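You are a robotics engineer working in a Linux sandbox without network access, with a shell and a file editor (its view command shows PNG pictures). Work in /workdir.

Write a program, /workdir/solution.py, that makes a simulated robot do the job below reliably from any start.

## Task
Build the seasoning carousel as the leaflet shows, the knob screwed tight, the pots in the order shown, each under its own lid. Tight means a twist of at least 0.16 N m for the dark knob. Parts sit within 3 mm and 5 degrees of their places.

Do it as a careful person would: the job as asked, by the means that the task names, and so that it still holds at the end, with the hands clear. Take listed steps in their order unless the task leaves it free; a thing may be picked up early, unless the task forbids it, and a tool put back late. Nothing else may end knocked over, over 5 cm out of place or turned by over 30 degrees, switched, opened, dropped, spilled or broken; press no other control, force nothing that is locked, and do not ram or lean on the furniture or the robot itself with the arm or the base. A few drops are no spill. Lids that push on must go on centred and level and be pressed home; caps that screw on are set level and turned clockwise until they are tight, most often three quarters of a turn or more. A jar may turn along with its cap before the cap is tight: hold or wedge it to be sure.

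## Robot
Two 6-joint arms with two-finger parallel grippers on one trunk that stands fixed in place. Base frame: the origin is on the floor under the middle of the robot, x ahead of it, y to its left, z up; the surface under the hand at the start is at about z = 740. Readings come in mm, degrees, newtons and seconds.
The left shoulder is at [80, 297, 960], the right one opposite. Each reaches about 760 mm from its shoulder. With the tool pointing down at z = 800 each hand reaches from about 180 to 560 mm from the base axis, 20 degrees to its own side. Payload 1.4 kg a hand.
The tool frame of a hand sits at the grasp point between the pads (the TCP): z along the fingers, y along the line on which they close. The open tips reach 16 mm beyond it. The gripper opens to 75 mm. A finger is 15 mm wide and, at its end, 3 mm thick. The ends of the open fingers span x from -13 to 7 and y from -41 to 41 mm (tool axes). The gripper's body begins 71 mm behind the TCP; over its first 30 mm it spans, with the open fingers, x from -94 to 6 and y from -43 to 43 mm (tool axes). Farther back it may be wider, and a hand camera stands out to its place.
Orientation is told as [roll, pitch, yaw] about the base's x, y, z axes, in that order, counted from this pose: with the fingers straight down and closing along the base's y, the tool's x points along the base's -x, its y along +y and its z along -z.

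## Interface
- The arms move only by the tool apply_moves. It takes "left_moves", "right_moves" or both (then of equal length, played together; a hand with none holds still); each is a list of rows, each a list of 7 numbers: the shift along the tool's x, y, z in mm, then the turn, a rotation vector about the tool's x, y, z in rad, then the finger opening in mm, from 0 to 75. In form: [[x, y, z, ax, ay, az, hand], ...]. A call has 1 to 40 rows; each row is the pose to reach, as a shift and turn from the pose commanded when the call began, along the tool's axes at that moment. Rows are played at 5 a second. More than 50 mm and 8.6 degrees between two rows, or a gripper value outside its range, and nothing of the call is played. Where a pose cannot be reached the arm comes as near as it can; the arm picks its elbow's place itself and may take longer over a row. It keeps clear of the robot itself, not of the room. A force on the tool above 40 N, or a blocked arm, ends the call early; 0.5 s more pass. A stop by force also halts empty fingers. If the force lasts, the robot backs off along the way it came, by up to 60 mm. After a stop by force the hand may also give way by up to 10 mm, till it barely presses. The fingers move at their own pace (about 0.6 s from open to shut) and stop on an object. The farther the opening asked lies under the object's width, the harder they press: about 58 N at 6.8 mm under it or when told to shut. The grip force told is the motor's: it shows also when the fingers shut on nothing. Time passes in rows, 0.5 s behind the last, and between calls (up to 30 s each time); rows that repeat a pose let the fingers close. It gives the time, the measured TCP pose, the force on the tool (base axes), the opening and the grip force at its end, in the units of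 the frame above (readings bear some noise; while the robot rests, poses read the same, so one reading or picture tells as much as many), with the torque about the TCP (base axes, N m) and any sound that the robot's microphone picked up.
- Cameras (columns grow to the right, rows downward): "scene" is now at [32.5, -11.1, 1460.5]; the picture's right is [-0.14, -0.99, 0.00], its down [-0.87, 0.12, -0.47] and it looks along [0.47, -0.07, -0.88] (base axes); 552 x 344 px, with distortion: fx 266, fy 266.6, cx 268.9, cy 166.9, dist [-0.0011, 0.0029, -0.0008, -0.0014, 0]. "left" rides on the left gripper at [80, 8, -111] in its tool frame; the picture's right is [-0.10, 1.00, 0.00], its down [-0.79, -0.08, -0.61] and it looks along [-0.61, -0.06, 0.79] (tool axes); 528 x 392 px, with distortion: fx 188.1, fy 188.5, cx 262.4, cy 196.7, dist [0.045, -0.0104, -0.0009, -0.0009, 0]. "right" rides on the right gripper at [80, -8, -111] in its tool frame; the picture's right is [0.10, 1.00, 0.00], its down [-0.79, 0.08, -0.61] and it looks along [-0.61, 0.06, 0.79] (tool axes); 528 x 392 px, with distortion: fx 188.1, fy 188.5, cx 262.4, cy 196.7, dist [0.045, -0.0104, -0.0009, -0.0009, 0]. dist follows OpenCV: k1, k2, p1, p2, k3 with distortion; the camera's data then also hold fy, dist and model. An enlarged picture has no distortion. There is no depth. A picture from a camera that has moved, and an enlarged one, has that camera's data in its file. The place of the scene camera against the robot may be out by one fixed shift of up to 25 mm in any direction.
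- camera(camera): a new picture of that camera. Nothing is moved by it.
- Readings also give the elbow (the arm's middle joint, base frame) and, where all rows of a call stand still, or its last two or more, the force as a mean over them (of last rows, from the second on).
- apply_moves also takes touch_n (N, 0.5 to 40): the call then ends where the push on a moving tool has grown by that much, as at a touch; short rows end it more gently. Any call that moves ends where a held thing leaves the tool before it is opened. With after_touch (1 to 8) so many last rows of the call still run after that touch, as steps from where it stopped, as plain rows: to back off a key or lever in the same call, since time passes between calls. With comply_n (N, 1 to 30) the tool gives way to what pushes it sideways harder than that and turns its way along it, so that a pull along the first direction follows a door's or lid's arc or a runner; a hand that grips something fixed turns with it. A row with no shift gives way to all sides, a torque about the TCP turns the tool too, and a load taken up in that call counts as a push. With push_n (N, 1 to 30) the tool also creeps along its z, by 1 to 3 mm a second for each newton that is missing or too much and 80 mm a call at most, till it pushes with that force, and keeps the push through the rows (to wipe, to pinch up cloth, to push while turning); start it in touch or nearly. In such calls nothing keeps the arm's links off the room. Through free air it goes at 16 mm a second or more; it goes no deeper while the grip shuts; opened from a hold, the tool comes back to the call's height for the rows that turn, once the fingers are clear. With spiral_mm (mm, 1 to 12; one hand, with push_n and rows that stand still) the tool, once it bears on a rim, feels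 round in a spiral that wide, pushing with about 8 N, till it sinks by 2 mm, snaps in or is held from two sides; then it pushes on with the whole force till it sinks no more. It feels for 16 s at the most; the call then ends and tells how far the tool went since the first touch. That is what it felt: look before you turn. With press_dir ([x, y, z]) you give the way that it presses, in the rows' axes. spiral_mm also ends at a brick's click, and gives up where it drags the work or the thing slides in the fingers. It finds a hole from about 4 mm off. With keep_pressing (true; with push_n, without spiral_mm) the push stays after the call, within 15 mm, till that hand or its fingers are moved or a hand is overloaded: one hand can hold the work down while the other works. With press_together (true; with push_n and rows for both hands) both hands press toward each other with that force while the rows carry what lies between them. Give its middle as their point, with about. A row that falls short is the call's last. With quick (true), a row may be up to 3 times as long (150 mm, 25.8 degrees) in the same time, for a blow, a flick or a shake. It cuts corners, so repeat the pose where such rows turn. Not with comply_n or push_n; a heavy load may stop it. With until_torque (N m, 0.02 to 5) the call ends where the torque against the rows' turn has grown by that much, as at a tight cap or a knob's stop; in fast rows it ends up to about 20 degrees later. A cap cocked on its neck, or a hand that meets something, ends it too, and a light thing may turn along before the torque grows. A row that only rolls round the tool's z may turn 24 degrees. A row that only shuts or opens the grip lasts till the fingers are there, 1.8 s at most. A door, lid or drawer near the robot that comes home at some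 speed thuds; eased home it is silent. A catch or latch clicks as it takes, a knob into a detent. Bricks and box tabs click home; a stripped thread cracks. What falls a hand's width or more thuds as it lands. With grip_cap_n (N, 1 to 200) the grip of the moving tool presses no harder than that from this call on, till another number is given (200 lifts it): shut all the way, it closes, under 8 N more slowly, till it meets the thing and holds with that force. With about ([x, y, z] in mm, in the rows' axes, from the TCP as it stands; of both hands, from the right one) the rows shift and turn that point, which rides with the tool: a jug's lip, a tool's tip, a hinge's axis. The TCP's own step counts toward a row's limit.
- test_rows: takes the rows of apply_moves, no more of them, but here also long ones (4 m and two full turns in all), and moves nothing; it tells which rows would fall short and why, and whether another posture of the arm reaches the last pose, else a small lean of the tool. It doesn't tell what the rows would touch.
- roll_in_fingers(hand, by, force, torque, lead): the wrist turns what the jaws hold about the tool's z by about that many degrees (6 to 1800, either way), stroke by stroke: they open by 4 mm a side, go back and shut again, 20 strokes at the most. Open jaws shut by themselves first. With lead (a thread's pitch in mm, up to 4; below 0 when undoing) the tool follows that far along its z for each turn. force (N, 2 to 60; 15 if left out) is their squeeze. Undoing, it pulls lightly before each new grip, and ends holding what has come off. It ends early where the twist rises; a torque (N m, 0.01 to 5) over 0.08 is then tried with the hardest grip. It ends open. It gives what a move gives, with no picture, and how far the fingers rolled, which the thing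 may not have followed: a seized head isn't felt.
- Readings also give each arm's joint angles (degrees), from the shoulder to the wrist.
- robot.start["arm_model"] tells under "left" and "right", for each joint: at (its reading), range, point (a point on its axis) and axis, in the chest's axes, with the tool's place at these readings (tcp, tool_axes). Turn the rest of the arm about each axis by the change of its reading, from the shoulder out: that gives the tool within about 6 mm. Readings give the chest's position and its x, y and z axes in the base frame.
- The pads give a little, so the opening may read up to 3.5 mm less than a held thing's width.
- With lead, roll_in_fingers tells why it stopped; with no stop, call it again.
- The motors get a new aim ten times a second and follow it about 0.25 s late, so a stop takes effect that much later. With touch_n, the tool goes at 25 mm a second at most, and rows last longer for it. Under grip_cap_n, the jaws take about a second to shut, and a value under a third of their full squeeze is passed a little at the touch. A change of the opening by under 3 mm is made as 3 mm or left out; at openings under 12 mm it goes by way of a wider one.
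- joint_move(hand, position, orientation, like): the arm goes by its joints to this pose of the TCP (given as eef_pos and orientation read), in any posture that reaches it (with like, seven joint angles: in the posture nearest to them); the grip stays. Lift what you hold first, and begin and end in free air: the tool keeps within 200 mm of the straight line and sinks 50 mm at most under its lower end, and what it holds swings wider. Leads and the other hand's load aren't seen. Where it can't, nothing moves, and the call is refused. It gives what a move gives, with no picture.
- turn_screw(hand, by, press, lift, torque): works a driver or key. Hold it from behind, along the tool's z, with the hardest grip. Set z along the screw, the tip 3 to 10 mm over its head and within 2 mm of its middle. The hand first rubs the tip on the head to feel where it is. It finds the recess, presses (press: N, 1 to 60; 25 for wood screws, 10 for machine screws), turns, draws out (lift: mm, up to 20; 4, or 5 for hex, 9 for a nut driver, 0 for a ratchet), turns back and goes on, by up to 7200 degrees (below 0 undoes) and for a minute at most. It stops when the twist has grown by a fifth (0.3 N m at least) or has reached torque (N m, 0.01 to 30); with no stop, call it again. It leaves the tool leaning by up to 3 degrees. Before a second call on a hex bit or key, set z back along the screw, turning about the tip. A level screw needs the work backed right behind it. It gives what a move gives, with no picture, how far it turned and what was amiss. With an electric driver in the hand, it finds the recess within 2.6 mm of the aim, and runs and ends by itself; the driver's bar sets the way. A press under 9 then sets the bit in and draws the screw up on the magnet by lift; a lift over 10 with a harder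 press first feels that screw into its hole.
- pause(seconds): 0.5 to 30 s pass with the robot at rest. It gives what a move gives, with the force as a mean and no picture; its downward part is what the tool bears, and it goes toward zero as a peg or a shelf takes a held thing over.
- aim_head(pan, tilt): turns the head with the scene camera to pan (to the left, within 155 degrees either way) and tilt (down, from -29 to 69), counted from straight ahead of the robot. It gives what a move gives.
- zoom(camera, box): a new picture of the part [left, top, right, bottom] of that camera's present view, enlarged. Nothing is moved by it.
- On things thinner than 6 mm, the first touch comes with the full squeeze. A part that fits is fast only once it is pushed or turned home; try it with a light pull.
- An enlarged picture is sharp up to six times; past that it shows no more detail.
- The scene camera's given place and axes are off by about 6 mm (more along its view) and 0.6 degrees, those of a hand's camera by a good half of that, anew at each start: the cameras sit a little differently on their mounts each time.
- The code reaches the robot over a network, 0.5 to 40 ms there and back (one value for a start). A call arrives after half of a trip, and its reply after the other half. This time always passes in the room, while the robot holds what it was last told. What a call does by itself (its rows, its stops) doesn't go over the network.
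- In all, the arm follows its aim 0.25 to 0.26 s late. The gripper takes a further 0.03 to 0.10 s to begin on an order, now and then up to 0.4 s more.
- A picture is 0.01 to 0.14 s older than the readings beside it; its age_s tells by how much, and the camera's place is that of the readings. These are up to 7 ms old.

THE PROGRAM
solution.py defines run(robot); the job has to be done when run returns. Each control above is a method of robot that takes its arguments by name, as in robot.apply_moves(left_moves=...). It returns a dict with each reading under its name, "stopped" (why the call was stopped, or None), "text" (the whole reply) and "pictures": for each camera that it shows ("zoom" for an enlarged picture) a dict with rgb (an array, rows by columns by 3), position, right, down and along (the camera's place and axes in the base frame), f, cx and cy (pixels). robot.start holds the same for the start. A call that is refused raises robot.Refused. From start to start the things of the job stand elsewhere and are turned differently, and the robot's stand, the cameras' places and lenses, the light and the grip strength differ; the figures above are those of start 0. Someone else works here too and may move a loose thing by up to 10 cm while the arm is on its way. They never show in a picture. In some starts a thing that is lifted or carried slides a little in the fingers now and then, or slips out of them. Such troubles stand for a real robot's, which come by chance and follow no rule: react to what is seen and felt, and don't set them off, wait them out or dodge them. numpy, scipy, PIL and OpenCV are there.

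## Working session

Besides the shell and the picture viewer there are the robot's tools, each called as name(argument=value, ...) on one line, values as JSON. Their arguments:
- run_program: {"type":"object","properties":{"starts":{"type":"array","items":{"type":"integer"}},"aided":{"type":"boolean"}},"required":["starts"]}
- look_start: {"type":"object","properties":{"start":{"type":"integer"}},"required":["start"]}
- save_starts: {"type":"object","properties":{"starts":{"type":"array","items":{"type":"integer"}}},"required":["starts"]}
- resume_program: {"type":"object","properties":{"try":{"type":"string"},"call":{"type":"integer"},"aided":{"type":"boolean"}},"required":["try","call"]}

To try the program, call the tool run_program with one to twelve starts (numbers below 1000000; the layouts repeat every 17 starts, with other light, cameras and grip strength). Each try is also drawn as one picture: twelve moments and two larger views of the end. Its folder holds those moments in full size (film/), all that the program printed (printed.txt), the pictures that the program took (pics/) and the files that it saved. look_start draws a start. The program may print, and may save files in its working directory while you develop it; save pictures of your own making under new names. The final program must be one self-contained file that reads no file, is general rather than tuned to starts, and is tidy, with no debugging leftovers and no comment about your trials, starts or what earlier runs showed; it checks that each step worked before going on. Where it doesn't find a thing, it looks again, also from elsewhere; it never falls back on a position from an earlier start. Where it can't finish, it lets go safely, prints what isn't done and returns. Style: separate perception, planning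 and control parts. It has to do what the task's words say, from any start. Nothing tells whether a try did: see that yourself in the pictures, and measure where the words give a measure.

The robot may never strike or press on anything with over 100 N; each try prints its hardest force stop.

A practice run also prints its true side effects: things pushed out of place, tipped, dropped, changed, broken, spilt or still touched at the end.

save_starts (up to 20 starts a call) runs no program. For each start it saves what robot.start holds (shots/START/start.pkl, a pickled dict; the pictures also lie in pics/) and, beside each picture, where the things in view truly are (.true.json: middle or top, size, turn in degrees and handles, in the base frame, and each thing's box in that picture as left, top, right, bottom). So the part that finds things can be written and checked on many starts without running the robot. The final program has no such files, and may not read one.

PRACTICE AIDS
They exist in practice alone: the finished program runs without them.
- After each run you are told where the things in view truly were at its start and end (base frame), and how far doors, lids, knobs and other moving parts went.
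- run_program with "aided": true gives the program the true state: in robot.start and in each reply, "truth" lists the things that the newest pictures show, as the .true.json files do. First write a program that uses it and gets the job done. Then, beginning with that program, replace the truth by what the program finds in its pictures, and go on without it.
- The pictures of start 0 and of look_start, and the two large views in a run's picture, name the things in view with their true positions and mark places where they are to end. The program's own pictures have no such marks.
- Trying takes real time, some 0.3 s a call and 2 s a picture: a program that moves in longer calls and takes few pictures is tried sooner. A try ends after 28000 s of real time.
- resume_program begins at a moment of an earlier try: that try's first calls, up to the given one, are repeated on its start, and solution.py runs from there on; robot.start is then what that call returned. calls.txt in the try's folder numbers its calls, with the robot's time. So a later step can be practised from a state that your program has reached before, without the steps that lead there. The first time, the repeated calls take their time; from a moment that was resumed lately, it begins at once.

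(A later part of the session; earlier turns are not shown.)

```bash
cd /workdir && cat src/e_plan.py src/f_control.py
```

```text
# =====================================================================================
# Planning: which hand takes a part, how it holds it, and by which way it goes
# =====================================================================================

# width between the pads; height of the fingertips over the part's foot; height over its seat at which it
# enters; how far off its middle may be there; and its mass in kg
Handling = collections.namedtuple("Handling", "width tip entry tolerance mass")
HANDLING = {
    "bush": Handling(20.0, 33.0, 73.0, 1.0, 0.12),
    "cage": Handling(32.0, 9.5, 48.0, 0.8, 0.11),
    "ball": Handling(20.0, 2.0, 12.0, 1.5, 0.03),
    "platter": Handling(42.0, 12.0, 33.0, 0.8, 0.35),
    "knob": Handling(29.0, 12.0, 11.0, 0.8, 0.04),
    "pot": Handling(45.0, 22.0, 6.5, 0.9, 0.06),
    "lid": Handling(15.0, 14.0, 6.5, 0.8, 0.02),
}
PLATFORM = (182.0, 470.0, 853.0)  # the front, half width and top of the space that the robot's own body takes
PAD = 8.0
FINGER_ROOM = 9.0
AZIMUTHS = np.arange(-180, 180, 10) * DEG
LEANS = np.arange(-12, 63, 3) * DEG

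# A hand, the tool's axes with which it picks the part and those with which it sets it down, and where.
Move = collections.namedtuple("Move", "cost arm part pick put seat")


def grasp_poses(kind, position, axes):
    """Tool poses with given axes (any array of them) that pinch a part standing at a position."""
    sine, cosine = -axes[..., 2, 0], -axes[..., 2, 2]
    along = 1.5 * sine
    depth = 16 - (PAD - (7 - along) * np.abs(sine)) / cosine
    tools = np.tile(np.eye(4), axes.shape[:-2] + (1, 1))
    tools[..., :3, :3] = axes
    tools[..., :3, 3] = (position + UP * (HANDLING[kind].tip + PAD)
                         - axes[..., 0] * along[..., None] - axes[..., 2] * depth[..., None])
    return tools


def placing_pose(part, seat, axes):
    """The tool pose, with axes near the given ones, at which a held part stands level on a seat."""
    tool, shape = pose(axes=axes), part.shape
    if not shape.sphere:
        tool = turned(tool, np.cross((tool @ part.local)[:3, 2], UP), np.zeros(3))
    if part.kind == "platter" and seat.parent:
        tool = turned(tool, UP * wrap(yaw_of(seat.pose) - yaw_of(tool @ part.local), shape.period), np.zeros(3))
    return shifted(tool, seat.position + UP * shape.sphere - apply(tool @ part.local, UP * shape.sphere))


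def entering_pose(part, seat, axes):
    """The placing pose as a part begins to go in: a lid dips its far edge first, a little short of the far wall."""
    tool = placing_pose(part, seat, axes)
    if part.kind == "lid" and seat.parent:
        jaws = tool[:3, 1]
        tool = shifted(turned(tool, 7 * DEG * jaws, seat.position), 1.6 * np.cross(UP, jaws) + 2 * UP)
    return tool


@functools.lru_cache(maxsize=None)
def hand_cloud(hand, opening, spacing):
    """Points all over the hand, along the tool's axes."""
    pieces = hand_pieces(hand, opening)
    points = np.vstack([np.linspace(a, b, int(np.linalg.norm(a - b) / spacing) + 2)
                        for piece in pieces for a, b in itertools.combinations(piece, 2)])
    return np.vstack(pieces + [points[np.unique(np.round(points / spacing), axis=0, return_index=True)[1]]])


def clearance(hand, opening, tools, things):
    """For each tool pose, the room round the hand as a share of the room that it should have."""
    cloud = hand_cloud(hand, opening, 9.0)
    wanted = np.clip(5 + 0.07 * (16 - cloud[:, 2]), 5, 12)
    points = cloud @ tools[:, :3, :3].transpose(0, 2, 1) + tools[:, None, :3, 3]
    points[..., 2] += 5 * (cloud[:, 2] > 0)
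    which, index = np.nonzero(points[..., 2] < TABLE + 115)
    points = points[which, index]
    room = points[:, 2] - TABLE
    for body in things:
        place, reach = body.pose, max(body.shape.radius, body.shape.height) + 15
        near = np.flatnonzero((np.abs(points[:, 0] - place[0, 3]) < reach) & (np.abs(points[:, 1] - place[1, 3]) < reach))
        if len(near):
            room[near] = np.minimum(room[near], body.shape.distance(apply(inverse(place), points[near])))
    result = np.ones(len(tools))
    np.minimum.at(result, which, room / wanted[index])
    return result


def platform_lift(arm, cloud, joints, margin):
    """How far the hand must rise, at each of some postures, to keep a margin from the robot's own platform."""
    tools = arm.kinematics.forward(joints)
    x, y, z = np.moveaxis(cloud @ tools[:, :3, :3].transpose(0, 2, 1) + tools[:, None, :3, 3], -1, 0)
    over = (x < PLATFORM[0] + margin) & (np.abs(y) < PLATFORM[1] + margin)
    return np.maximum((PLATFORM[2] + margin - z) * over, 0).max(axis=1, initial=0)


def pose_costs(arm, kind, tools, things, rise):
    """How awkward each tool pose is, with a straight rise above it; infinite where it can't be had."""
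    joints, slack = arm.model.joints(tools)
    above = tools.copy()
    above[..., 2, 3] += rise
    slack = np.minimum(slack, arm.model.joints(above)[1] + 3 * DEG)
    able = slack > 3 * DEG
    opening, room = HANDLING[kind].width + 2 * FINGER_ROOM, np.zeros(able.shape)
    near = able & (tools[..., 0, 3] < PLATFORM[0] + 220)
    cramped = np.zeros(able.shape)
    for margin in (4, 10, 18):
        cramped[near] += platform_lift(arm, hand_cloud(arm.hand, opening, 14.0), joints[near], margin) > 0
    able &= cramped < 3
    room[able] = clearance(arm.hand, opening, tools[able], things)
    lean = np.arcsin(-tools[..., 2, 0])
    costs = (4 * np.maximum(1 - slack / (25 * DEG), 0) ** 2 + 12 * (1 - room) ** 2 + cramped ** 2
             + ((lean - 15 * DEG) / (45 * DEG)) ** 2 + 0.3 * (joints[..., 5] / (90 * DEG)) ** 2)
    return np.where(able & (room > 0.15), costs, np.inf)


class Planner:
    """Chooses among hands, grasps and stops on the way, for the things as they stand now."""

    AXES = np.array([[leaning(azimuth, lean) for lean in LEANS] for azimuth in AZIMUTHS])
    RELAY = 3.0

    def __init__(self, arms, things):
        self.arms, self.things, self.tables = arms, things, {}

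    def _costs(self, arm, part, spot):
        """The tool's axes and their costs, by azimuth and lean, for holding a part where it is or on a seat."""
        if (arm, spot) not in self.tables:
            axes, things, rise = self.AXES, self.things, 50.0
            if spot is not part:
                things = [body for body in things if body is not part] + [spot]
                rise += entry_height(spot)
                if part.kind == "platter":
                    axes = rotation(UP * (yaw_of(spot.pose) - yaw_of(part.pose))) @ axes
            tools = grasp_poses(part.kind, spot.position + UP * release_height(part.kind, spot), axes)
            self.tables[arm, spot] = axes, pose_costs(arm, part.kind, tools, things, rise)
        return self.tables[arm, spot]

    def _direct(self, arm, part, start, seat):
        (pick_axes, pick), (put_axes, put) = self._costs(arm, part, start), self._costs(arm, part, seat)
        if part.shape.sphere:
            a, b = (np.unravel_index(costs.argmin(), costs.shape) for costs in (pick, put))
            return Move(pick[a] + put[b], arm, part, pick_axes[a], put_axes[b], seat)
        total = pick[:, None] + put[None]
        if part.kind == "platter" and seat.parent and start.parent is None:
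            total[np.abs(wrap(AZIMUTHS[:, None] - AZIMUTHS, part.shape.period)) > DEG] = np.inf
        a, b, lean = np.unravel_index(total.argmin(), total.shape)
        return Move(total[a, b, lean], arm, part, pick_axes[a, lean], put_axes[b, lean], seat)

    def _best(self, part, start, seat):
        return min((self._direct(arm, part, start, seat) for arm in self.arms), key=lambda move: move.cost)

    def free_spots(self, part, near, count):
        """Roomy places on the table for a part, near a point and apart from one another."""
        spots = np.stack(np.meshgrid(np.arange(230 + part.shape.radius, 700, 15), np.arange(-450, 451, 15), [TABLE]),
                         axis=-1).reshape(-1, 3)
        room = np.min([np.linalg.norm(spots[:, :2] - body.position[:2], axis=1) - body.shape.radius
                       for body in self.things if body is not part], axis=0) - part.shape.radius
        costs = np.where(room > 15, np.linalg.norm(spots - near, axis=1) + 3 * np.maximum(55 - room, 0), np.inf)
        chosen = []
        while len(chosen) < count and np.isfinite(costs.min()):
            spot = spots[costs.argmin()]
            chosen.append(Body(upright(spot, yaw_of(part.pose)), kind=part.kind))
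            costs[np.linalg.norm(spots - spot, axis=1) < 60] = np.inf
        return chosen

    def next_move(self, parts, seats):
        """The best move that brings one of some like parts to one of some seats, or else nearer to it."""
        best = min((self._best(part, part, seat) for part in parts for seat in seats), key=lambda move: move.cost)
        if best.cost > self.RELAY:
            part = min(parts, key=lambda body: min(self._costs(arm, body, body)[1].min() for arm in self.arms))
            for spot in self.free_spots(part, np.array([380.0, 0.0, TABLE]), 5):
                first = self._best(part, part, spot)
                cost = first.cost + min(self._best(part, spot, seat).cost for seat in seats) + self.RELAY
                if cost < best.cost:
                    best = first._replace(cost=cost)
        return best if np.isfinite(best.cost) else None

    def set_aside(self, move):
        """The move that sets a held part down on the table instead, with the grip that the hand has."""
        arm, part, moves = move.arm, move.part, []
        lean = np.abs(np.sin(LEANS) + move.put[2, 0]).argmin()
        for spot in self.free_spots(part, np.array([450.0, 200.0 * arm.side, TABLE]), 12):
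            axes, costs = (table[:, lean] for table in self._costs(arm, part, spot))
            moves.append(move._replace(cost=costs.min(), put=axes[costs.argmin()], seat=spot))
        return min(moves, key=lambda option: option.cost, default=move)

    def stroke(self, part):
        """The best hand for turning a part clockwise where it stands, and the tool's axes along one stroke."""
        options = []
        for arm, count in itertools.product(self.arms, range(4, 15)):
            axes, costs = self._costs(arm, part, part)
            worst = np.max([np.roll(costs, k, axis=0) for k in range(count + 1)], axis=0)
            first, lean = np.unravel_index(worst.argmin(), worst.shape)
            sweep = [rotation(-UP * angle) @ axes[first, lean] for angle in np.arange(10 * count + 1, step=5) * DEG]
            options.append((worst.min() + 15 / count, arm, np.array(sweep)))
        cost, arm, sweep = min(options, key=lambda option: option[0])
        return (arm, sweep) if np.isfinite(cost) else None


def entry_height(seat):
    """How far over a seat its part first meets the rim or the spindle that guides it."""
    return HANDLING[seat.kind].entry if seat.parent else 0.0


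def release_height(kind, seat):
    """How far over its seat a part is let go: the fingers can't follow a ball into the cage."""
    return 11.5 if kind == "ball" and seat.parent is not None and seat.parent.kind == "cage" else 0.0


def route(arm, goal, things, side=15.0, over=18.0, floor=34.0):
    """Tool poses from the hand's present one to a goal: up, across just clear of all things, and down.

    The floor keeps the hand over small things that may have been moved since they were last seen.
    """
    start, hub = arm.tool.pose, arm.kinematics.points[0]
    shares = np.linspace(0, 1, int(np.linalg.norm(goal[:3, 3] - start[:3, 3]) / 12) + 10)
    places = start[:3, 3] + shares[:, None] * (goal[:3, 3] - start[:3, 3])
    rays = places[:, :2] - hub[:2]
    radii, bearings = np.linalg.norm(rays, axis=1), np.arctan2(rays[:, 1], rays[:, 0])
    places[:, :2] = hub[:2] + unit(rays) * np.maximum(radii, np.interp(shares, (0, 1), np.minimum(radii[[0, -1]], 300)))[:, None]
    ends = [upright((0, 0, 0), -bearings[k]) @ pose(axes=end[:3, :3]) for k, end in ((0, start), (-1, goal))]
    tools = np.array([upright(place, bearing) @ blend(*ends, share) for place, bearing, share in zip(places, bearings, shares)])
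    cloud = hand_cloud(arm.hand, 10 * np.ceil(max(arm.opening, arm.grip) / 10), 25.0)
    if arm.held:
        radius = arm.held.shape.radius
        disc = np.vstack([ring(r, int(r / 3) + 6) for r in np.arange(radius, 0, -18)])
        cloud = np.vstack([cloud, apply(arm.held.local, np.c_[disc, np.zeros(len(disc))])])
    points = (cloud @ tools[:, :3, :3].transpose(0, 2, 1) + tools[:, None, :3, 3]).reshape(-1, 3)
    ground = np.full(len(points), TABLE + floor)
    for body in things:
        if body is not arm.held:
            ground = np.maximum(ground, body.summit(points, side))
    heights = places[:, 2] + np.maximum((ground + over - points[:, 2]).reshape(len(tools), -1).max(axis=1),
                                        platform_lift(arm, cloud, arm.model.joints(tools)[0], 15))
    along = np.r_[0, np.cumsum(np.linalg.norm(np.diff(places[:, :2], axis=0), axis=1) + 1.0)]
    heights = (heights[None] - 1.2 * np.abs(along[:, None] - along)).max(axis=1)
    tools[:, 2, 3] = np.minimum(np.maximum.accumulate(heights), np.maximum.accumulate(heights[::-1])[::-1])
    return np.vstack([straight(start, tools[0]), tools, straight(tools[-1], goal)])


def straight(start, goal):
    count = int(np.linalg.norm(goal[:3, 3] - start[:3, 3]) / 8) + 2
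    return np.array([blend(start, goal, share) for share in np.linspace(0, 1, count)])


# =====================================================================================
# Control: the arms and the head
# =====================================================================================

class Trouble(Exception):
    """A step didn't go as planned."""


class DeadEnd(Trouble):
    """Trying again wouldn't help."""


class Friction:
    """How far each joint's command must lead its reading: a bias, and a dead band on either side of it.

    Both depend on the weight that the joint bears; what is left over is learnt from move to move.
    """

    STIFFNESS = np.array([80, 80, 80, 10, 10, 10])
    BIAS = np.radians([0, -0.18, -0.04, 0, 0, 0])
    BAND, BAND_BY_WEIGHT = np.radians([[0.22, 0.2, 0.3, 0.45, 0.48, 0.36], [0, 0.078, 0.04, 0.15, 0, 0]])
    SCATTER, TOOL_SCATTER = np.radians([0.06, 0.12, 0.12, 0.18, 0.12, 0.12]), 0.9

    def __init__(self, model):
        self.model, self.state = model, np.c_[self.BIAS, np.zeros(6)]
        self.covariance = np.tile(np.diag(np.radians([0.2, 0.1]) ** 2), (6, 1, 1))

    def lead(self, joints, sides):
        bias = self.state[:, 0] - self.model.torques(joints, 0) / self.STIFFNESS
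        return bias + sides * (self.state[:, 1] + self.BAND + self.BAND_BY_WEIGHT * np.abs(self.model.torques(joints)))

    def sides(self, joints, lead):
        """Where in its dead band each joint rests, from -1 to 1."""
        middle = self.lead(joints, 0)
        return np.clip((lead - middle) / (self.lead(joints, 1) - middle), -1, 1)

    def doubt(self, bias, band=0.0):
        self.covariance += np.diag([bias ** 2, band ** 2])

    def learn(self, joints, lead, sides, moved):
        surprise = np.clip(lead - self.lead(joints, sides), -0.6 * DEG, 0.6 * DEG)
        by_shift = np.linalg.pinv(self.model.kinematics.jacobian(joints))[:, :3]
        scatter = self.SCATTER ** 2 + ((self.TOOL_SCATTER * by_shift) ** 2).sum(axis=1)
        for k in np.flatnonzero(moved):
            row = np.array([1.0, sides[k]])
            gain = self.covariance[k] @ row / (row @ self.covariance[k] @ row + scatter[k])
            self.state[k] += gain * surprise[k]
            self.covariance[k] -= np.outer(gain, row @ self.covariance[k])
        self.state[:, 1] = np.maximum(self.state[:, 1], -0.4 * self.BAND)


class Arm:
    """One arm: keeps track of its commanded pose, and makes up for its joints' friction."""

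    STILL = 0.05 * DEG
    SUBSETS = np.array(list(itertools.product((0.0, 1.0), repeat=6)))

    def __init__(self, robot, hand):
        start = robot.start
        self.robot, self.hand, self.side = robot, hand, 1 if hand == "left" else -1
        chest = pose(start["chest position"], np.transpose(start["chest axes"]))
        self.kinematics = Kinematics(start["arm_model"][hand], chest)
        self.model = ArmModel(self.kinematics)
        self.friction = Friction(self.model)
        self.command = read_pose(start, hand)
        self.told_mount = inverse(self.command) @ camera_pose(start["pictures"][hand])
        self.tool = Body(self.command)
        self.camera = Body(self.told_mount, self.tool)
        self.grip, self.held, self.parked = 75.0, None, False
        self.park_pose = pose([100, 526 * self.side, 1000], leaning(80 * DEG * self.side, 0))
        self._take(start)

    def _take(self, reply):
        self.reply, self.opening = reply, reply[f"{self.hand}_grip_width"]
        self._locate(read_pose(reply, self.hand))

    def _locate(self, told):
        self.joints = self.kinematics.solve(told)
        self.model.arrive(self.joints)
        self.tool.local = self.model.tool(self.joints)

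    @property
    def lead(self):
        return self.kinematics.solve(self.command) - self.joints

    @property
    def sides(self):
        return self.friction.sides(self.joints, self.lead)

    @property
    def holds(self):
        return self.held is not None and self.opening > HANDLING[self.held.kind].width - 5.5

    def resting(self, share=0.0):
        """The command at which the joints stay where they are, with only a share of their present push."""
        return self.kinematics.forward(self.joints + self.friction.lead(self.joints, share * self.sides))

    def set_command(self, told):
        """Goes by the joints to a pose as the robot reads it."""
        self._take(self.robot.joint_move(hand=self.hand, position=told[:3, 3].tolist(), orientation=orientation_of(told),
                                         like=list(self.reply[f"{self.hand}_joint angles"])))
        self.command = told

    def play(self, poses, **options):
        """Plays commanded poses as rows; tells why the robot stopped them, if it did."""
        rows, before = [], self.command
        for target in poses:
            step = twist_between(before, target)
            count = int(max(np.linalg.norm(step[:3]) / 48, np.linalg.norm(step[3:]) / (8.2 * DEG))) + 1
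            rows += [blend(before, target, (k + 1) / count) for k in range(count)]
            before = target
        for first in range(0, len(rows), 40):
            moves = [[*twist_between(self.command, row).tolist(), self.grip] for row in rows[first:first + 40]]
            self._take(self.robot.apply_moves(**{f"{self.hand}_moves": moves}, **options))
            self.command = rows[first + len(moves) - 1]
            stopped = self.reply["stopped"]
            if stopped:
                note("stopped", stopped, self.reply["text"][:300])  # dbg
                self.command = read_pose(self.reply, self.hand)
                self.set_command(self.resting())
                return stopped
        return None

    def _commands(self, path, speed):
        """Commanded poses that take the joints along a path with a soft start and end, and the joints' last ways."""
        path = np.vstack([self.joints, path])
        tools = self.kinematics.forward(path)
        shifts = np.linalg.norm(np.diff(tools[:, :3, 3], axis=0), axis=1)
        turns = np.linalg.norm(np.diff(tools[:, :3, :3], axis=0), axis=(1, 2)) / np.sqrt(2)
        along = np.r_[0, np.cumsum(np.maximum(shifts, turns * 300) * 0.2 ** -1 / speed + 1e-9)]
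        rows = np.arange(1, int(along[-1] + 2.7) + 1)
        pace = np.cumsum(np.minimum(np.minimum(rows, rows[::-1]) / 3, 1))
        steps = np.stack([np.interp(pace / pace[-1] * along[-1], along, column) for column in path.T], axis=1)
        sides, anchor, ways = self.sides, self.joints, []
        idle = np.ptp(path, axis=0) < self.STILL
        for joints in steps:
            moving = (np.abs(joints - anchor) > 0.2 * self.STILL) & ~idle
            sides, anchor = np.where(moving, np.sign(joints - anchor), sides), np.where(moving, joints, anchor)
            ways.append(sides)
        commands = np.where(idle, self.joints + self.lead, steps + self.friction.lead(steps, np.array(ways)))
        commands = np.clip(commands, *(self.kinematics.limits + (0.3 * DEG, -0.3 * DEG)).T)
        commands[:, 2] = np.maximum(commands[:, 2], self.kinematics.straight + 1.5 * DEG)
        return self.kinematics.forward(np.vstack([commands, commands[-1:]])), sides, idle

    def follow(self, path, speed, free=True):
        """Takes the joints along a path at a speed in mm/s; in free air, learns their friction from it."""
        before, self.parked = self.joints, False
        was = self.kinematics.solve(self.command)  # dbg
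        poses, sides, idle = self._commands(path, speed)
        stopped = self.play(poses)
        if stopped:
            raise Trouble(f"the {self.hand} arm was stopped ({stopped})")
        travel = min(np.linalg.norm(self.joints - before), 1)
        self.friction.doubt((0.03 + 0.15 * travel) * DEG, (0.005 + 0.04 * travel) * DEG)
        if free:
            self.friction.learn(self.joints, self.lead, sides, ~idle)
        record(self.hand, self.held and self.held.kind, free, before, was, self.kinematics.solve(poses), np.atleast_2d(path)[-1], self.joints, sides, idle, self.model.torques(self.joints))  # dbg
        note("follow", self.hand, len(poses), "miss", (np.atleast_2d(path)[-1] - self.joints) / DEG, "sides", sides, "lead", self.lead / DEG, "F", self.reply[self.hand + "_force"], level=2)  # dbg

    def travel(self, tools, speed=None, free=True):
        self.follow(self.model.joints(tools)[0], speed or (150 if self.held else 210), free)

    def slide(self, goal, speed=60, free=True):
        self.travel(straight(self.tool.pose, goal), speed, free)

    def park(self, things):
        if not self.parked:
            self.travel(route(self, self.park_pose, things, 25, 30))
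            self.parked = True

    def twist(self, point):
        """The torque, in N m, with which the hand turns clockwise about the plumb line through a point."""
        lever = (self.tool.position - point) / 1000
        return (self.reply[f"{self.hand}_torque"] + np.cross(lever, self.reply[f"{self.hand}_force"]))[2]

    def aim(self, goal, point):
        """A short move toward a pose, by those joints that bring a point of the tool most surely to its place."""
        effect = self.kinematics.jacobian(self.joints, point) / np.c_[[0.5, 0.5, 1.5, 0.6 * DEG, 0.6 * DEG, 2 * DEG]]
        wanted, sides = self.model.joints(goal)[0] - self.joints, self.sides
        steps = np.linalg.pinv(effect * self.SUBSETS[:, None, :], 1e-4) @ (effect @ wanted)
        scatter = np.radians(0.06 + 0.07 * np.abs(np.sign(steps) - sides)) * self.SUBSETS
        costs = (((wanted - steps) @ effect.T) ** 2).sum(axis=1) + (scatter ** 2 @ (effect ** 2).sum(axis=0))
        steps = steps[np.where(np.abs(steps - wanted).max(axis=1) < 3 * DEG, costs, np.inf).argmin()]
        if np.abs(steps).max() > self.STILL:
            self.follow(self.joints + steps, 60)

    def offset(self, goal, point):
        """How far a point of the tool is from where it would be at a pose."""
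        return apply(self.tool.pose, point) - apply(goal, point)

    def settle(self, goal, point, tolerance, tries=3):
        for _ in range(tries):
            if np.linalg.norm(self.offset(goal, point) * (1, 1, 0.6)) < tolerance:
                break
            self.aim(goal, point)

    def set_grip(self, opening, relax=False, **options):
        """Moves the fingers; with relax, the arm first stops pressing on what it touches."""
        if relax:
            self.play([self.resting(0.6)])
        self.grip = float(np.clip(opening, 0, 75))
        self.play([self.command] * 2, **options)

    def hold(self, part):
        self.held, self.model.load = part, HANDLING[part.kind].mass if part else 0.0
        self.friction.doubt(0.1 * DEG)

    def cover(self, view, margin):
        """Marks the arm's pixels in a view."""
        pieces = hand_pieces(self.hand, self.opening)
        own = view.camera is self.camera
        for piece in pieces[:-2] if own else pieces:
            view.cover(apply(self.tool.pose, piece), margin)
        joints = self.model.skeleton(self.joints)
        for k in () if own else range(1, 5):
            view.cover(joints[k:k + 2], 50 + margin)

    def view(self, box=None):
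        """A picture of the hand's camera, or of a part of its field."""
        if box is None:
            picture = self.robot.camera(camera=self.hand)["pictures"][self.hand]
        else:
            picture = self.robot.zoom(camera=self.hand, box=box)["pictures"]["zoom"]
        self._locate(camera_pose(picture) @ inverse(self.told_mount))
        return View(picture, self.camera)


class Head:
    """The scene camera."""

    FOCAL = 1000.0
    STRIPS = ((0.31, 1.08), (-0.03, 0.95), (-0.37, 0.54))

    def __init__(self, robot, pan, tilt):
        self.robot = robot
        robot.aim_head(pan=pan, tilt=tilt)
        picture = robot.camera(camera="scene")["pictures"]["scene"]
        self.camera = Body(camera_pose(picture))
        self.whole = View(picture, self.camera)

    def _zoom(self, middle, focal):
        size = np.array([self.whole.width, self.whole.height], float)
        half = size / 2 * min(self.whole.focal[0] / focal, 1)
        middle = np.clip(middle, half, size - half)
        return self.robot.zoom(camera="scene", box=np.r_[middle - half, middle + half].tolist())["pictures"]["zoom"]

    def panorama(self):
        """The table and the leaflet, put together from enlarged pictures."""
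        focal, (cx, cy) = self.whole.focal[0], self.whole.centre
        width, tiles = self.whole.width * focal / self.FOCAL, []
        for down, half in self.STRIPS:
            left, right = max(cx - half * focal, 0), min(cx + half * focal, self.whole.width)
            for column in np.linspace(left + width / 2, right - width / 2, int(np.ceil((right - left) / width))):
                tiles.append(self._zoom((column, cy + down * focal), self.FOCAL))
        return View(stitch(tiles), self.camera)

    def close_up(self, point, radius):
        distance = np.linalg.norm(point - self.camera.position)
        focal = min(0.5 * self.whole.height * distance / radius, 6 * self.whole.focal[0])
        return View(self._zoom(self.whole.pixels(point), focal), self.camera)
```

```bash
cd /workdir && cat dev/hooks.py build.py dev/hk.py dev/crop.py dev/ov.py dev/ed.py dev/sum.py; ls dev
```

```text
# ---- dev hooks
import pickle, time, base64, zlib, traceback, io
np.set_printoptions(precision=2, suppress=True, linewidth=250)
class DEV: robot=None; n=0; log=None; stop=None; saved=None; calls=0; pics=0
class Counting:
    def __init__(s, robot): s._r=robot; s.start=robot.start; s.Refused=robot.Refused; s.t=robot.start.get('time_s',0)
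    def __getattr__(s, n):
        f=getattr(s._r,n)
        def g(**k):
            r=f(**k); DEV.calls+=1; DEV.pics+=len(r.get('pictures') or {}); s.t=r.get('time_s',s.t); return r
        return g
def note(*a, level=1):
    line='%4d %6.1f '%(DEV.calls,DEV.robot.t)+' '.join(str(x) for x in a)
    DEV.log.write(('#  ' if level>1 else '')+line+'\n'); DEV.log.flush()
def record(*a):
    with open('moves.pkl','ab') as f: pickle.dump(a,f)
def describe(R): return '%d/%d'%(round(np.arctan2(R[0,1],R[1,1])/-DEG),round(np.arcsin(-R[2,0])/DEG))
def show(v, bodies, name):
    scale=1.0 if name=='survey' else 1.5
    im=(255*(v.image/255.)**.7).astype(np.uint8)[...,::-1].copy()
    im[v.covered>0,0]=np.minimum(im[v.covered>0,0].astype(int)+40,255)
    im=cv2.resize(im,None,fx=scale,fy=scale,interpolation=cv2.INTER_CUBIC)
    for b in bodies:
        P,_=visible_outline(v,b,bodies,4)
        for x,y in v.pixels(P): cv2.circle(im,(int(((x+.5)*scale-.5)*16),int(((y+.5)*scale-.5)*16)),13,(255,0,255),-1,cv2.LINE_AA,4)
    tag='%04d%s'%(DEV.calls,'' if v.camera.parent else 's')
    cv2.putText(im,tag,(5,18),0,.6,(0,255,255),2)
    cv2.imwrite('o_%s.jpg'%tag,im,[cv2.IMWRITE_JPEG_QUALITY,88])
CLASSES={}
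class P(pickle.Pickler):
    def persistent_id(s,o):
        if o is DEV.robot: return 'robot'
        if isinstance(o,type) and globals().get(o.__name__) is o: return 'class:'+o.__name__
        if isinstance(o,Shape):
            for k,v in SHAPES.items():
                if v is o: return 'shape:'+k
    def reducer_override(s,o):
        if isinstance(o,View):
            d=dict(o.__dict__);d['image']=d['image'].astype(np.uint8) if s.images and d['image'] is not None else None;d['_edges']=None
            if not s.images: d['covered']=None
            return (type(o).__new__ if False else object.__new__,(type(o),),d)
        return NotImplemented
class U(pickle.Unpickler):
    def persistent_load(s,p): return DEV.robot if p=='robot' else SHAPES[p[6:]] if p.startswith('shape:') else globals()[p[6:]]
def pack(o,images=False):
    f=io.BytesIO();p=P(f,4);p.images=images;p.dump(o);return zlib.compress(f.getvalue(),1)
def unpack(b): return U(io.BytesIO(zlib.decompress(b))).load()
def strip(job):
    for a in job.arms: a.reply={k:v for k,v in a.reply.items() if k not in('pictures','truth')}
def dump(job,arm,views,loose):
    strip(job);open('d_%04d.bin'%DEV.calls,'wb').write(pack((job,arm,views,loose),True))
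def checkpoint(job):
    strip(job);open('c_%04d.bin'%DEV.calls,'wb').write(pack((job,DEV.calls)));note('checkpoint',level=2)
    if DEV.stop and DEV.stop(job): raise SystemExit
_run=run
def run(robot):
    DEV.robot=Counting(robot);DEV.log=open('log.txt','w');t=time.process_time()
    try:
        if DEV.saved:
            job,DEV.calls=unpack(base64.b64decode(DEV.saved));DEV.job=job;job.build()
        else: _run(DEV.robot)
    except SystemExit: pass
    except Exception:
        note(traceback.format_exc());print(traceback.format_exc()[-400:])
    print('calls',DEV.calls,'pics',DEV.pics,'cpu %.0f'%(time.process_time()-t))
"""build.py [final] [stop=EXPR] [from=runs/X/c_NNNN.bin] [extra=file]"""
import sys,glob,base64
src=''.join(open(f).read() for f in sorted(glob.glob('/workdir/src/*.py')))
a=dict((x.split('=',1)+[1])[:2] for x in sys.argv[1:])
if 'final' in a: src=''.join(l for l in src.splitlines(True) if not l.rstrip().endswith('# dbg'))
else:
    src+=open('/workdir/dev/hooks.py').read()
    if 'stop' in a: src+='DEV.stop=lambda job: %s\n'%a['stop']
    if 'from' in a: src+='DEV.saved=%r\n'%base64.b64encode(open(a['from'],'rb').read())
    if 'extra' in a: src+=open(a['extra']).read()
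compile(src,'solution.py','exec');open('/workdir/solution.py','w').write(src);print(len(src.splitlines()),'lines')
from tools import *
import types
exec(open('/workdir/dev/hooks.py').read().split('_run=run')[0])
class R0: t=0
DEV.robot=R0();DEV.log=sys.stdout
def undump(f):
    o=unpack(open(f,'rb').read())
    for v in o[2]: v.image=v.image.astype(np.float32)
    return o
from hk import *
# crop.py RUN name call[:viewindex]...
run,name=sys.argv[1:3];ims=[]
for a in sys.argv[3:]:
    c,*k=a.split(':');job,arm,views,loose=undump('runs/%s/d_%04d.bin'%(run,int(c)));w=job.world
    if arm: fit=Fit(views,w.things,{arm.tool:arm.model.spread(arm.joints),**loose},reaches=(12,9,6,4,3,2,2))
    v=views[int(k[0]) if k else 0];b=[b for b in w.things if b.name==name][0]
    mid=apply(b.pose,UP*b.shape.height/2);r=(max(b.shape.radius,b.shape.height/2)+14)/v.mm_per_pixel(mid);p=v.pixels(mid);s=200/r
    M=np.array([[s,0,200-s*p[0]],[0,s,200-s*p[1]]])
    im=cv2.warpAffine((255*(v.image/255.)**.6).astype(np.uint8)[...,::-1],M,(400,400),flags=cv2.INTER_CUBIC);ims.append(im.copy())
    for o in w.things:
        P,_=visible_outline(v,o,w.things,2.5)
        for x,y in v.pixels(P)@M[:,:2].T+M[:,2]: cv2.circle(im,(int(x*16),int(y*16)),20,(255,0,255) if o is b else (255,255,0),-1,cv2.LINE_AA,4)
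    cv2.putText(im,a,(5,18),0,.6,(0,255,255),2);ims.append(im)
mosaic(ims,4,'pics/a.png')
import sys,glob,cv2,numpy as np
run=sys.argv[1];ims=[]
for a in sys.argv[2:]:
    f=f'runs/{run}/o_{int(a.rstrip("s")):04d}{"s" if a.endswith("s") else ""}.jpg';i=cv2.imread(f)
    if i is None: print('no',f);continue
    ims.append(cv2.resize(i,None,fx=min(1,792/i.shape[1]) if len(sys.argv)>3 else 1,fy=min(1,792/i.shape[1]) if len(sys.argv)>3 else 1,interpolation=cv2.INTER_AREA))
h=max(i.shape[0] for i in ims);w=max(i.shape[1] for i in ims);cols=min(len(ims),2)
ims=[np.pad(i,((0,h-i.shape[0]),(0,w-i.shape[1]),(0,0))) for i in ims]
while len(ims)%cols: ims.append(np.zeros_like(ims[0]))
cv2.imwrite('pics/a.png',np.vstack([np.hstack(ims[i:i+cols]) for i in range(0,len(ims),cols)]))
def sub(f,a,b,n=1):
    f='/workdir/src/'+f if '/' not in f else f
    s=open(f).read(); assert s.count(a)>=1,(f,a); open(f,'w').write(s.replace(a,b) if n==0 else s.replace(a,b,n))
def cut(f,a,b,new):
    f='/workdir/src/'+f
    s=open(f).read(); i=s.index(a); j=s.index(b,i) if b else len(s); open(f,'w').write(s[:i]+new+s[j:])
import sys,glob,re
for d in sorted(sum([glob.glob('/workdir/runs/%s*'%a) for a in sys.argv[1:]],[])):
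    try: L=[l.rstrip() for l in open(d+'/log.txt') if not l.startswith('#')]
    except FileNotFoundError: continue
    print('==',d.split('/')[-1],L[-1][:11] if L else '',open(d+'/printed.txt').read().strip().replace('\n',' | ')[-200:])
    part=None;tries=0
    for l in L:
        t=l[12:]
        if t.startswith('MOVE'):
            part=' '.join(t.split(' cost')[0].split()[1:]);tries=0
            if float(t.split('cost ')[1].split()[0])>4: print('  ',l[:130])
        m=re.match(r'lower to (\S+): (\S+)',t)
        if m and float(m[2])>max(float(m[1]),0)+4: print('  ',l[:100],part)
        if t.startswith(('TROUBLE','stopped','Traceback')): print('  ',l[:150],'<',part)
        if t.startswith('survey') and "'" in t.split('{')[0]: print('  ',l[:150].split('{')[0])
        if t.startswith('knob z'): print('  ',l,[x.split()[5] for x in L if x[12:].startswith('stroke')][-3:],len([x for x in L if x[12:].startswith('stroke')]))
base0.py
c17_308.bin
cam007.npy
conv.py
crop.py
dims007.pkl
e1.py
e2.py
e3.py
e4.py
e5.py
e6.py
ed.py
hk.py
hooks.py
loc_007_start2.pkl
loc_008_start19.pkl
loc_008_start2.pkl
loc_009_start2.pkl
m1.py
m2.py
m3.py
m4.py
m5.py
m6.py
m7.py
map_a.pkl
map_b.pkl
mounts.pkl
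ov.py
sum.py
t1.py
t10.py
t11.py
t12.py
t13.py
t14.py
t15.py
t16.py
t17.py
t18.py
t19.py
t2.py
t20.py
t21.py
t22.py
t23.py
t3.py
t4.py
t5.py
t6.py
t7.py
t8.py
t9.py
tools.py
truemaps.pkl
vis0.py
x1.py
x2.py
x3.py
```

```bash
cd /workdir && python dev/sum.py 020 | cut -c1-170 | head -150; grep -v '^#' runs/020_start36/log.txt | sed -n 1,40p | cut -c1-220
```

```text
== 020_start34  779 1185.3 Gave up: the red lid isn't to be seen. Not done: red lid, green lid, yellow lid, blue lid. | calls 779 pics 272 cpu 193
    460  765.9 knob z 0.4 2 ['0.12', '0.52', '0.48'] 20
    597  945.9 lower to -2.0: 8.2 [-1.01 -0.37] [8.5, 3.6, 2.0] red lid right
    623  976.6 lower to -2.0: 8.1 [-8.32 -4.15] [7.8, 4.9, 1.9] red lid right
    655 1019.2 stopped stopped in row 23 (right hand): the arm was blocked; the commanded pose is now the measured one time_s: 1019.2 < green lid left
    656 1020.2 TROUBLE the right arm was stopped (stopped in row 23 (right hand): the arm was blocked; the commanded pose is now the measured one) < green lid left
    669 1023.4 survey, lost ['red lid'] missing ['red lid']
    699 1060.8 survey, lost ['red lid'] missing ['red lid']
    711 1090.3 stopped stopped in row 10 (right hand): the arm was blocked; the commanded pose is now the measured one time_s: 1090.3 < green lid left
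    712 1091.3 TROUBLE the right arm was stopped (stopped in row 10 (right hand): the arm was blocked; the commanded pose is now the measured one) < green lid left
    723 1095.2 survey, lost ['red lid'] missing ['red lid']
    751 1139.6 survey, lost ['red lid'] missing ['red lid']
    779 1185.3 survey, lost ['red lid'] missing ['red lid']
    779 1185.3 TROUBLE the red lid isn't to be seen < green lid left
== 020_start35 1489 2050.5 Gave up: the green lid isn't to be seen. Not done: green lid, red lid, blue lid, yellow lid. | calls 1489 pics 469 cpu 303
     14    5.1 survey, missing ['ball 8'] 
     71  114.6 survey, lost ['ball 8'] missing []
    503  825.9 stopped stopped in row 16 (left hand): the held thing left the tool; the commanded pose is now the measured one time_s: 825.9 < knob left
    504  826.6 TROUBLE the left arm was stopped (stopped in row 16 (left hand): the held thing left the tool; the commanded pose is now the measured one) < knob left
    535  877.5 knob z -0.5 2 ['0.03', '0.38', '0.40'] 24
    690 1072.3 lower to -2.0: 8.1 [-5.02 -3.81] [7.2, 4.9, 3.3] green lid right
    716 1102.8 lower to -2.0: 7.8 [-10.22  -6.6 ] [6.7, 4.1, 3.3] green lid right
    742 1133.5 lower to -2.0: 7.8 [-10.74  -8.35] [6.7, 4.5, 3.6] green lid right
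    768 1164.8 lower to -2.0: 8.6 [-16.95  -9.27] [9.6, 7.2, 5.5] green lid right
    768 1164.8 TROUBLE the green lid doesn't go in < green lid right
    824 1231.8 lower to -2.0: 8.3 [-16.54  -9.  ] [-2.7, -2.2, 0.3] green lid right
    850 1263.4 lower to -2.0: 9.8 [-20.27  -9.85] [9.6, 6.4, 2.3] green lid right
    876 1295.0 lower to -2.0: 8.6 [-18.94  -9.54] [2.5, 0.6, 3.5] green lid right
    902 1325.9 lower to -2.0: 8.3 [-13.54 -13.61] [6.1, 3.6, 4.6] green lid right
    902 1325.9 TROUBLE the green lid doesn't go in < green lid right
    960 1394.8 lower to -2.0: 9.7 [-7.99 -3.59] [7.1, 5.6, 1.9] green lid right
    986 1426.3 lower to -2.0: 9.2 [-7.31 -6.42] [6.8, 3.8, 1.8] green lid right
   1012 1458.2 lower to -2.0: 8.9 [-8.   -5.27] [6.6, 4.3, 4.5] green lid right
   1038 1488.5 lower to -2.0: 8.4 [-9.39 -6.54] [7.1, 4.6, 4.0] green lid right
   1038 1488.5 TROUBLE the green lid doesn't go in < green lid right
   1098 1560.2 lower to -2.0: 8.9 [-8.94 -4.03] [7.3, 3.7, 1.1] green lid right
   1124 1591.7 lower to -2.0: 9.7 [-21.56 -10.55] [5.8, 3.7, 2.4] green lid right
   1150 1623.2 lower to -2.0: 9.1 [-18.5  -10.01] [6.8, 3.2, 3.3] green lid right
   1176 1653.6 lower to -2.0: 9.2 [-16.89 -10.73] [7.3, 5.0, 4.4] green lid right
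   1176 1653.6 TROUBLE the green lid doesn't go in < green lid right
   1236 1727.6 lower to -2.0: 9.1 [-9.31 -4.66] [7.6, 4.4, 0.7] green lid right
   1262 1759.3 lower to -2.0: 8.4 [-12.35  -5.81] [7.2, 4.0, 1.9] green lid right
   1288 1790.6 lower to -2.0: 7.9 [-7.   -7.11] [6.4, 4.7, 2.0] green lid right
   1314 1822.7 lower to -2.0: 7.6 [-5.22 -4.53] [6.0, 4.1, 2.4] green lid right
   1314 1822.7 TROUBLE the green lid doesn't go in < green lid right
   1369 1889.7 lower to -2.0: 8.9 [-19.92 -10.71] [6.7, 4.1, 0.9] green lid right
   1400 1931.5 TROUBLE the green lid isn't home < green lid right
   1422 1957.3 TROUBLE the fingers missed the green lid < green lid left
   1433 1962.9 survey, lost ['green lid'] missing ['green lid']
   1461 2006.3 survey, lost ['green lid'] missing ['green lid']
   1489 2050.5 survey, lost ['green lid'] missing ['green lid']
   1489 2050.5 TROUBLE the green lid isn't to be seen < green lid left
== 020_start36  225  286.0  2, ball 3, ball 4, ball 5, ball 6, ball 7, ball 8, platter, knob, green pot, red pot, blue pot, yellow pot, green lid, red lid, blue lid, yell
     51  101.1 lower to 12.0: 20.0 [-0.02  0.5 ] [-0.1, -0.3, 2.9] bush right
     69  119.2 TROUBLE the left camera doesn't show what it should < cage left
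     82  133.2 TROUBLE the left camera doesn't show what it should < cage left
     95  146.9 TROUBLE the left camera doesn't show what it should < cage left
    108  159.9 TROUBLE the left camera doesn't show what it should < cage left
    121  174.0 TROUBLE the left camera doesn't show what it should < cage left
    134  188.1 TROUBLE the left camera doesn't show what it should < cage left
    147  202.4 TROUBLE the left camera doesn't show what it should < cage left
    160  216.1 TROUBLE the left camera doesn't show what it should < cage left
    173  229.6 TROUBLE the left camera doesn't show what it should < cage left
    186  243.7 TROUBLE the left camera doesn't show what it should < cage left
    199  258.1 TROUBLE the left camera doesn't show what it should < cage left
    212  272.2 TROUBLE the left camera doesn't show what it should < cage left
    225  286.0 TROUBLE the left camera doesn't show what it should < cage left
== 020_start37  936 1378.9 Gave up: the right camera doesn't show what it should. Not done: green lid, red lid, blue lid, yellow lid. | calls 940 pics 347 cpu 246
    265  398.2 TROUBLE the left camera doesn't show what it should < ball 8 left
    276  403.8 survey, lost ['platter'] missing []
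    328  488.9 TROUBLE the right camera doesn't show what it should < platter right
    539  880.2 knob z 0.2 2 ['0.09', '0.64', '0.36'] 19
    658 1021.9 TROUBLE the right camera doesn't show what it should < green lid right
    674 1035.3 survey, lost ['green lid'] missing []
    686 1057.9 TROUBLE the right camera doesn't show what it should < green lid right
    702 1071.5 survey, lost ['green lid'] missing []
    713 1092.7 TROUBLE the right camera doesn't show what it should < green lid right
    729 1106.3 survey, lost ['green lid'] missing []
    739 1126.6 TROUBLE the right camera doesn't show what it should < green lid right
    755 1140.1 survey, lost ['green lid'] missing []
    767 1162.0 TROUBLE the right camera doesn't show what it should < green lid right
    783 1174.7 survey, lost ['green lid'] missing []
    796 1198.8 TROUBLE the right camera doesn't show what it should < green lid right
    812 1212.2 survey, lost ['green lid'] missing []
    823 1232.2 TROUBLE the right camera doesn't show what it should < green lid right
    839 1246.8 survey, lost ['green lid'] missing []
    850 1267.8 TROUBLE the right camera doesn't show what it should < green lid right
    866 1281.4 survey, lost ['green lid'] missing []
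    878 1303.6 TROUBLE the right camera doesn't show what it should < green lid right
    894 1316.5 survey, lost ['green lid'] missing []
    907 1340.5 TROUBLE the right camera doesn't show what it should < green lid right
    923 1353.8 survey, lost ['green lid'] missing []
    934 1373.4 TROUBLE the right camera doesn't show what it should < green lid right
== 020_start38 1053 1496.1 Gave up: the left camera doesn't show what it should. Not done: green lid, red lid, blue lid, yellow lid. | calls 1054 pics 382 cpu 234
    349  481.8 lower to 4.0: 10.1 [-0.94  0.79] [9.6, -5.4, 8.1] knob left
    368  502.1 lower to 4.0: 9.0 [-2.34  1.01] [6.1, -3.7, 6.9] knob left
    374  508.5 lower to 4.0: 8.6 [ 2.03 -1.34] [6.3, -3.4, 6.8] knob left
    385  521.1 lower to -2.0: 9.1 [ 0.93 -1.98] [7.8, -4.7, 2.4] knob left
    385  521.1 TROUBLE the knob doesn't go in < knob left
    419  560.7 lower to -2.0: 5.1 [-0.95  0.64] [-1.8, 0.7, 6.6] knob left
    446  591.0 lower to -2.0: 5.3 [-0.39  0.66] [9.6, -5.4, 7.6] knob left
    576  903.3 knob z 0.4 2 ['0.14', '0.43', '0.70'] 18
    721 1088.3 TROUBLE the left camera doesn't show what it should < green lid left
    737 1100.7 survey, lost ['green lid'] missing []
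    749 1121.6 TROUBLE the left camera doesn't show what it should < green lid left
    765 1134.7 survey, lost ['green lid'] missing []
    776 1155.3 TROUBLE the left camera doesn't show what it should < green lid left
    792 1168.6 survey, lost ['green lid'] missing []
    802 1187.2 TROUBLE the left camera doesn't show what it should < green lid left
    818 1200.2 survey, lost ['green lid'] missing []
    831 1224.4 TROUBLE the left camera doesn't show what it should < green lid left
    847 1237.4 survey, lost ['green lid'] missing []
    860 1261.5 TROUBLE the left camera doesn't show what it should < green lid left
    890 1298.0 TROUBLE the left camera doesn't show what it should < green lid left
    906 1311.4 survey, lost ['green lid'] missing []
    919 1334.5 TROUBLE the left camera doesn't show what it should < green lid left
    950 1370.1 TROUBLE the left camera doesn't show what it should < green lid left
    985 1412.4 TROUBLE the left camera doesn't show what it should < green lid left
   1017 1451.3 TROUBLE the left camera doesn't show what it should < green lid left
   1045 1484.2 TROUBLE the left camera doesn't show what it should < green lid left
== 020_start39  942 1387.4 Gave up: the right camera doesn't show what it should. Not done: red lid, blue lid, yellow lid. | calls 946 pics 362 cpu 254
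    221  331.6 TROUBLE the green pot isn't where it was < ball 8 left
    232  336.5 survey, lost ['green pot'] missing []
    310  449.4 TROUBLE the right camera doesn't show what it should < platter right
    379  527.5 lower to -2.0: 5.1 [ 1.03 -0.28] [5.0, -3.3, 5.8] knob left
    391  540.7 lower to -2.0: 5.9 [ 1.97 -1.49] [6.0, -3.9, 6.4] knob left
    535  864.5 knob z 0.2 2 ['0.12', '0.40', '0.52'] 19
    670 1036.4 TROUBLE the right camera doesn't show what it should < red lid right
    686 1050.2 survey, lost ['red lid'] missing []
    696 1071.6 TROUBLE the right camera doesn't show what it should < red lid right
    712 1085.2 survey, lost ['red lid'] missing []
    722 1106.3 TROUBLE the right camera doesn't show what it should < red lid right
    738 1119.8 survey, lost ['red lid'] missing []
    747 1138.5 TROUBLE the right camera doesn't show what it should < red lid right
    763 1151.2 survey, lost ['red lid'] missing []
    772 1170.2 TROUBLE the right camera doesn't show what it should < red lid right
    788 1183.6 survey, lost ['red lid'] missing []
    799 1204.5 TROUBLE the right camera doesn't show what it should < red lid right
    827 1239.2 TROUBLE the right camera doesn't show what it should < red lid right
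    843 1252.5 survey, lost ['red lid'] missing []
    856 1277.7 TROUBLE the right camera doesn't show what it should < red lid right
    872 1290.9 survey, lost ['red lid'] missing []
    882 1311.6 TROUBLE the right camera doesn't show what it should < red lid right
    913 1347.8 TROUBLE the right camera doesn't show what it should < red lid right
    929 1359.9 survey, lost ['red lid'] missing []
    940 1381.9 TROUBLE the right camera doesn't show what it should < red lid right
  14    4.4 survey, missing [] {'red': np.float64(-0.7964135155537574), 'green': np.float64(0.7554239225914063), 'blue': np.float64(-3.938006169143558), 'yellow': np.float64(-2.386168730998394)}
  17   38.5 look 0.78 553 |  0.00 [-0.68 12.28 -1.77  1.08 -1.82  0.86]
  19   44.0 look 0.78 622 |  0.00 [ 1.19  0.73 -0.2  -0.66 -0.28  0.02]
  21   47.7 look 0.85 757 |  0.00 [ 1.4  -0.11  2.47  0.27  0.07 -0.21]
  25   57.0 look 0.83 500 |  0.00 [14.39 17.56  0.35 -1.64  5.25  2.44]
  27   62.5 look 0.82 573 |  0.00 [-3.34 -4.88  3.04  0.79 -0.01  0.03]
  29   66.3 look 0.86 761 |  0.00 [ 3.46  1.14  0.59 -0.14  0.23  0.46]
  30   71.4 MOVE bush right cost 0.2 40/27 30/27 [385.39  29.18 740.  ] -> [549.35 -39.21 752.  ]
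  32   77.0 look 0.79 579 |  0.00 [ 2.03 -0.08 -1.78  0.03  0.15 -0.08] | bush 0.87 [-0.39 -0.    0.    0.   -0.    0.  ]
  35   80.3 look 0.82 602 |  0.00 [-0.1   0.82  0.11 -0.06 -0.05 -0.14] | bush 0.87 [-0.16 -0.23  0.   -0.    0.    0.  ]
  37   83.6 grasp off [-0.08  0.62  0.96]
  38   84.8 width 19.0 43.2
  40   87.7 look 0.83 801 |  0.00 [ 0.35  1.91 -0.52  0.18 -0.06 -0.15] | bush 0.95 [-1.49  0.86 -0.11 -0.71  0.38  0.05]
  40   87.7 align 24 [-2.87  3.07  0.02] tilt 0.8
  44   91.9 look 0.83 802 |  0.00 [ 0.67  1.19  0.79  0.    0.06 -0.17] | bush 0.93 [-0.88  0.72 -1.09 -0.21  0.13  0.15]
  44   91.9 align 13 [0.27 0.6  1.25] tilt 0.7
  47   94.8 look 0.83 800 |  0.00 [ 0.01  0.59 -0.05  0.03 -0.03 -0.09] | bush 0.93 [-0.21  0.54 -0.05 -0.01 -0.08  0.06]
  47   94.8 align 5 [-0.05 -0.12  0.4 ] tilt 0.6
  48   96.5 lower to 66.0: 66.0 [ 0.6  -0.84] [1.4, 0.1, 1.5]
  49   98.0 lower to 48.0: 50.9 [ 0.59 -0.15] [1.4, -0.1, 1.6]
  50   99.6 lower to 30.0: 31.3 [ 0.19 -0.06] [2.0, 0.3, 2.0]
  51  101.1 lower to 12.0: 20.0 [-0.02  0.5 ] [-0.1, -0.3, 2.9]
  56  105.2 look 0.85 1298 |  0.00 [ 0.37  0.39  1.02  0.08  0.03 -0.02] | bush 0.85 [ 0.09  0.08 -0.02 -0.27  0.04  0.  ]
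  56  105.2 seated bush [-0.14  0.05  0.03] tilt 0.3
  67  111.0 loose
  67  111.0 verify bush 69 0.94 True yellow 0.87 0.54
  67  111.0 survey, lost [] missing []
  67  111.0 MOVE cage left cost 0.4 -20/36 -40/36 [678.66 167.25 740.  ] -> [549.65 -39.18 756.65]
  69  119.2 look 0.20 137 |  0.00 [ 0.27  1.67  0.62  0.01  0.43 -0.24] | cage 0.19 [ 0.79  0.42 -0.   -0.   -0.   -2.43]
  69  119.2 TROUBLE the left camera doesn't show what it should
  80  124.7 loose
  80  124.7 survey, lost [] missing []
  80  124.7 MOVE cage left cost 0.4 -20/36 -40/36 [678.67 167.23 740.  ] -> [549.65 -39.18 756.65]
  82  133.2 look 0.23 157 |  0.00 [-1.42  2.79  1.32 -0.21  0.43  0.  ] | cage 0.21 [ 2.21  2.01 -0.   -0.    0.   -1.32]
  82  133.2 TROUBLE the left camera doesn't show what it should
  93  138.6 loose
  93  138.6 survey, lost [] missing []
  93  138.6 MOVE cage left cost 0.4 -20/36 -40/36 [678.67 167.23 740.  ] -> [549.65 -39.18 756.65]
  95  146.9 look 0.26 176 |  0.00 [-0.28  2.85  1.95 -0.31  0.22 -0.02] | cage 0.25 [-1.57  1.56  0.    0.    0.    0.27]
  95  146.9 TROUBLE the left camera doesn't show what it should
```

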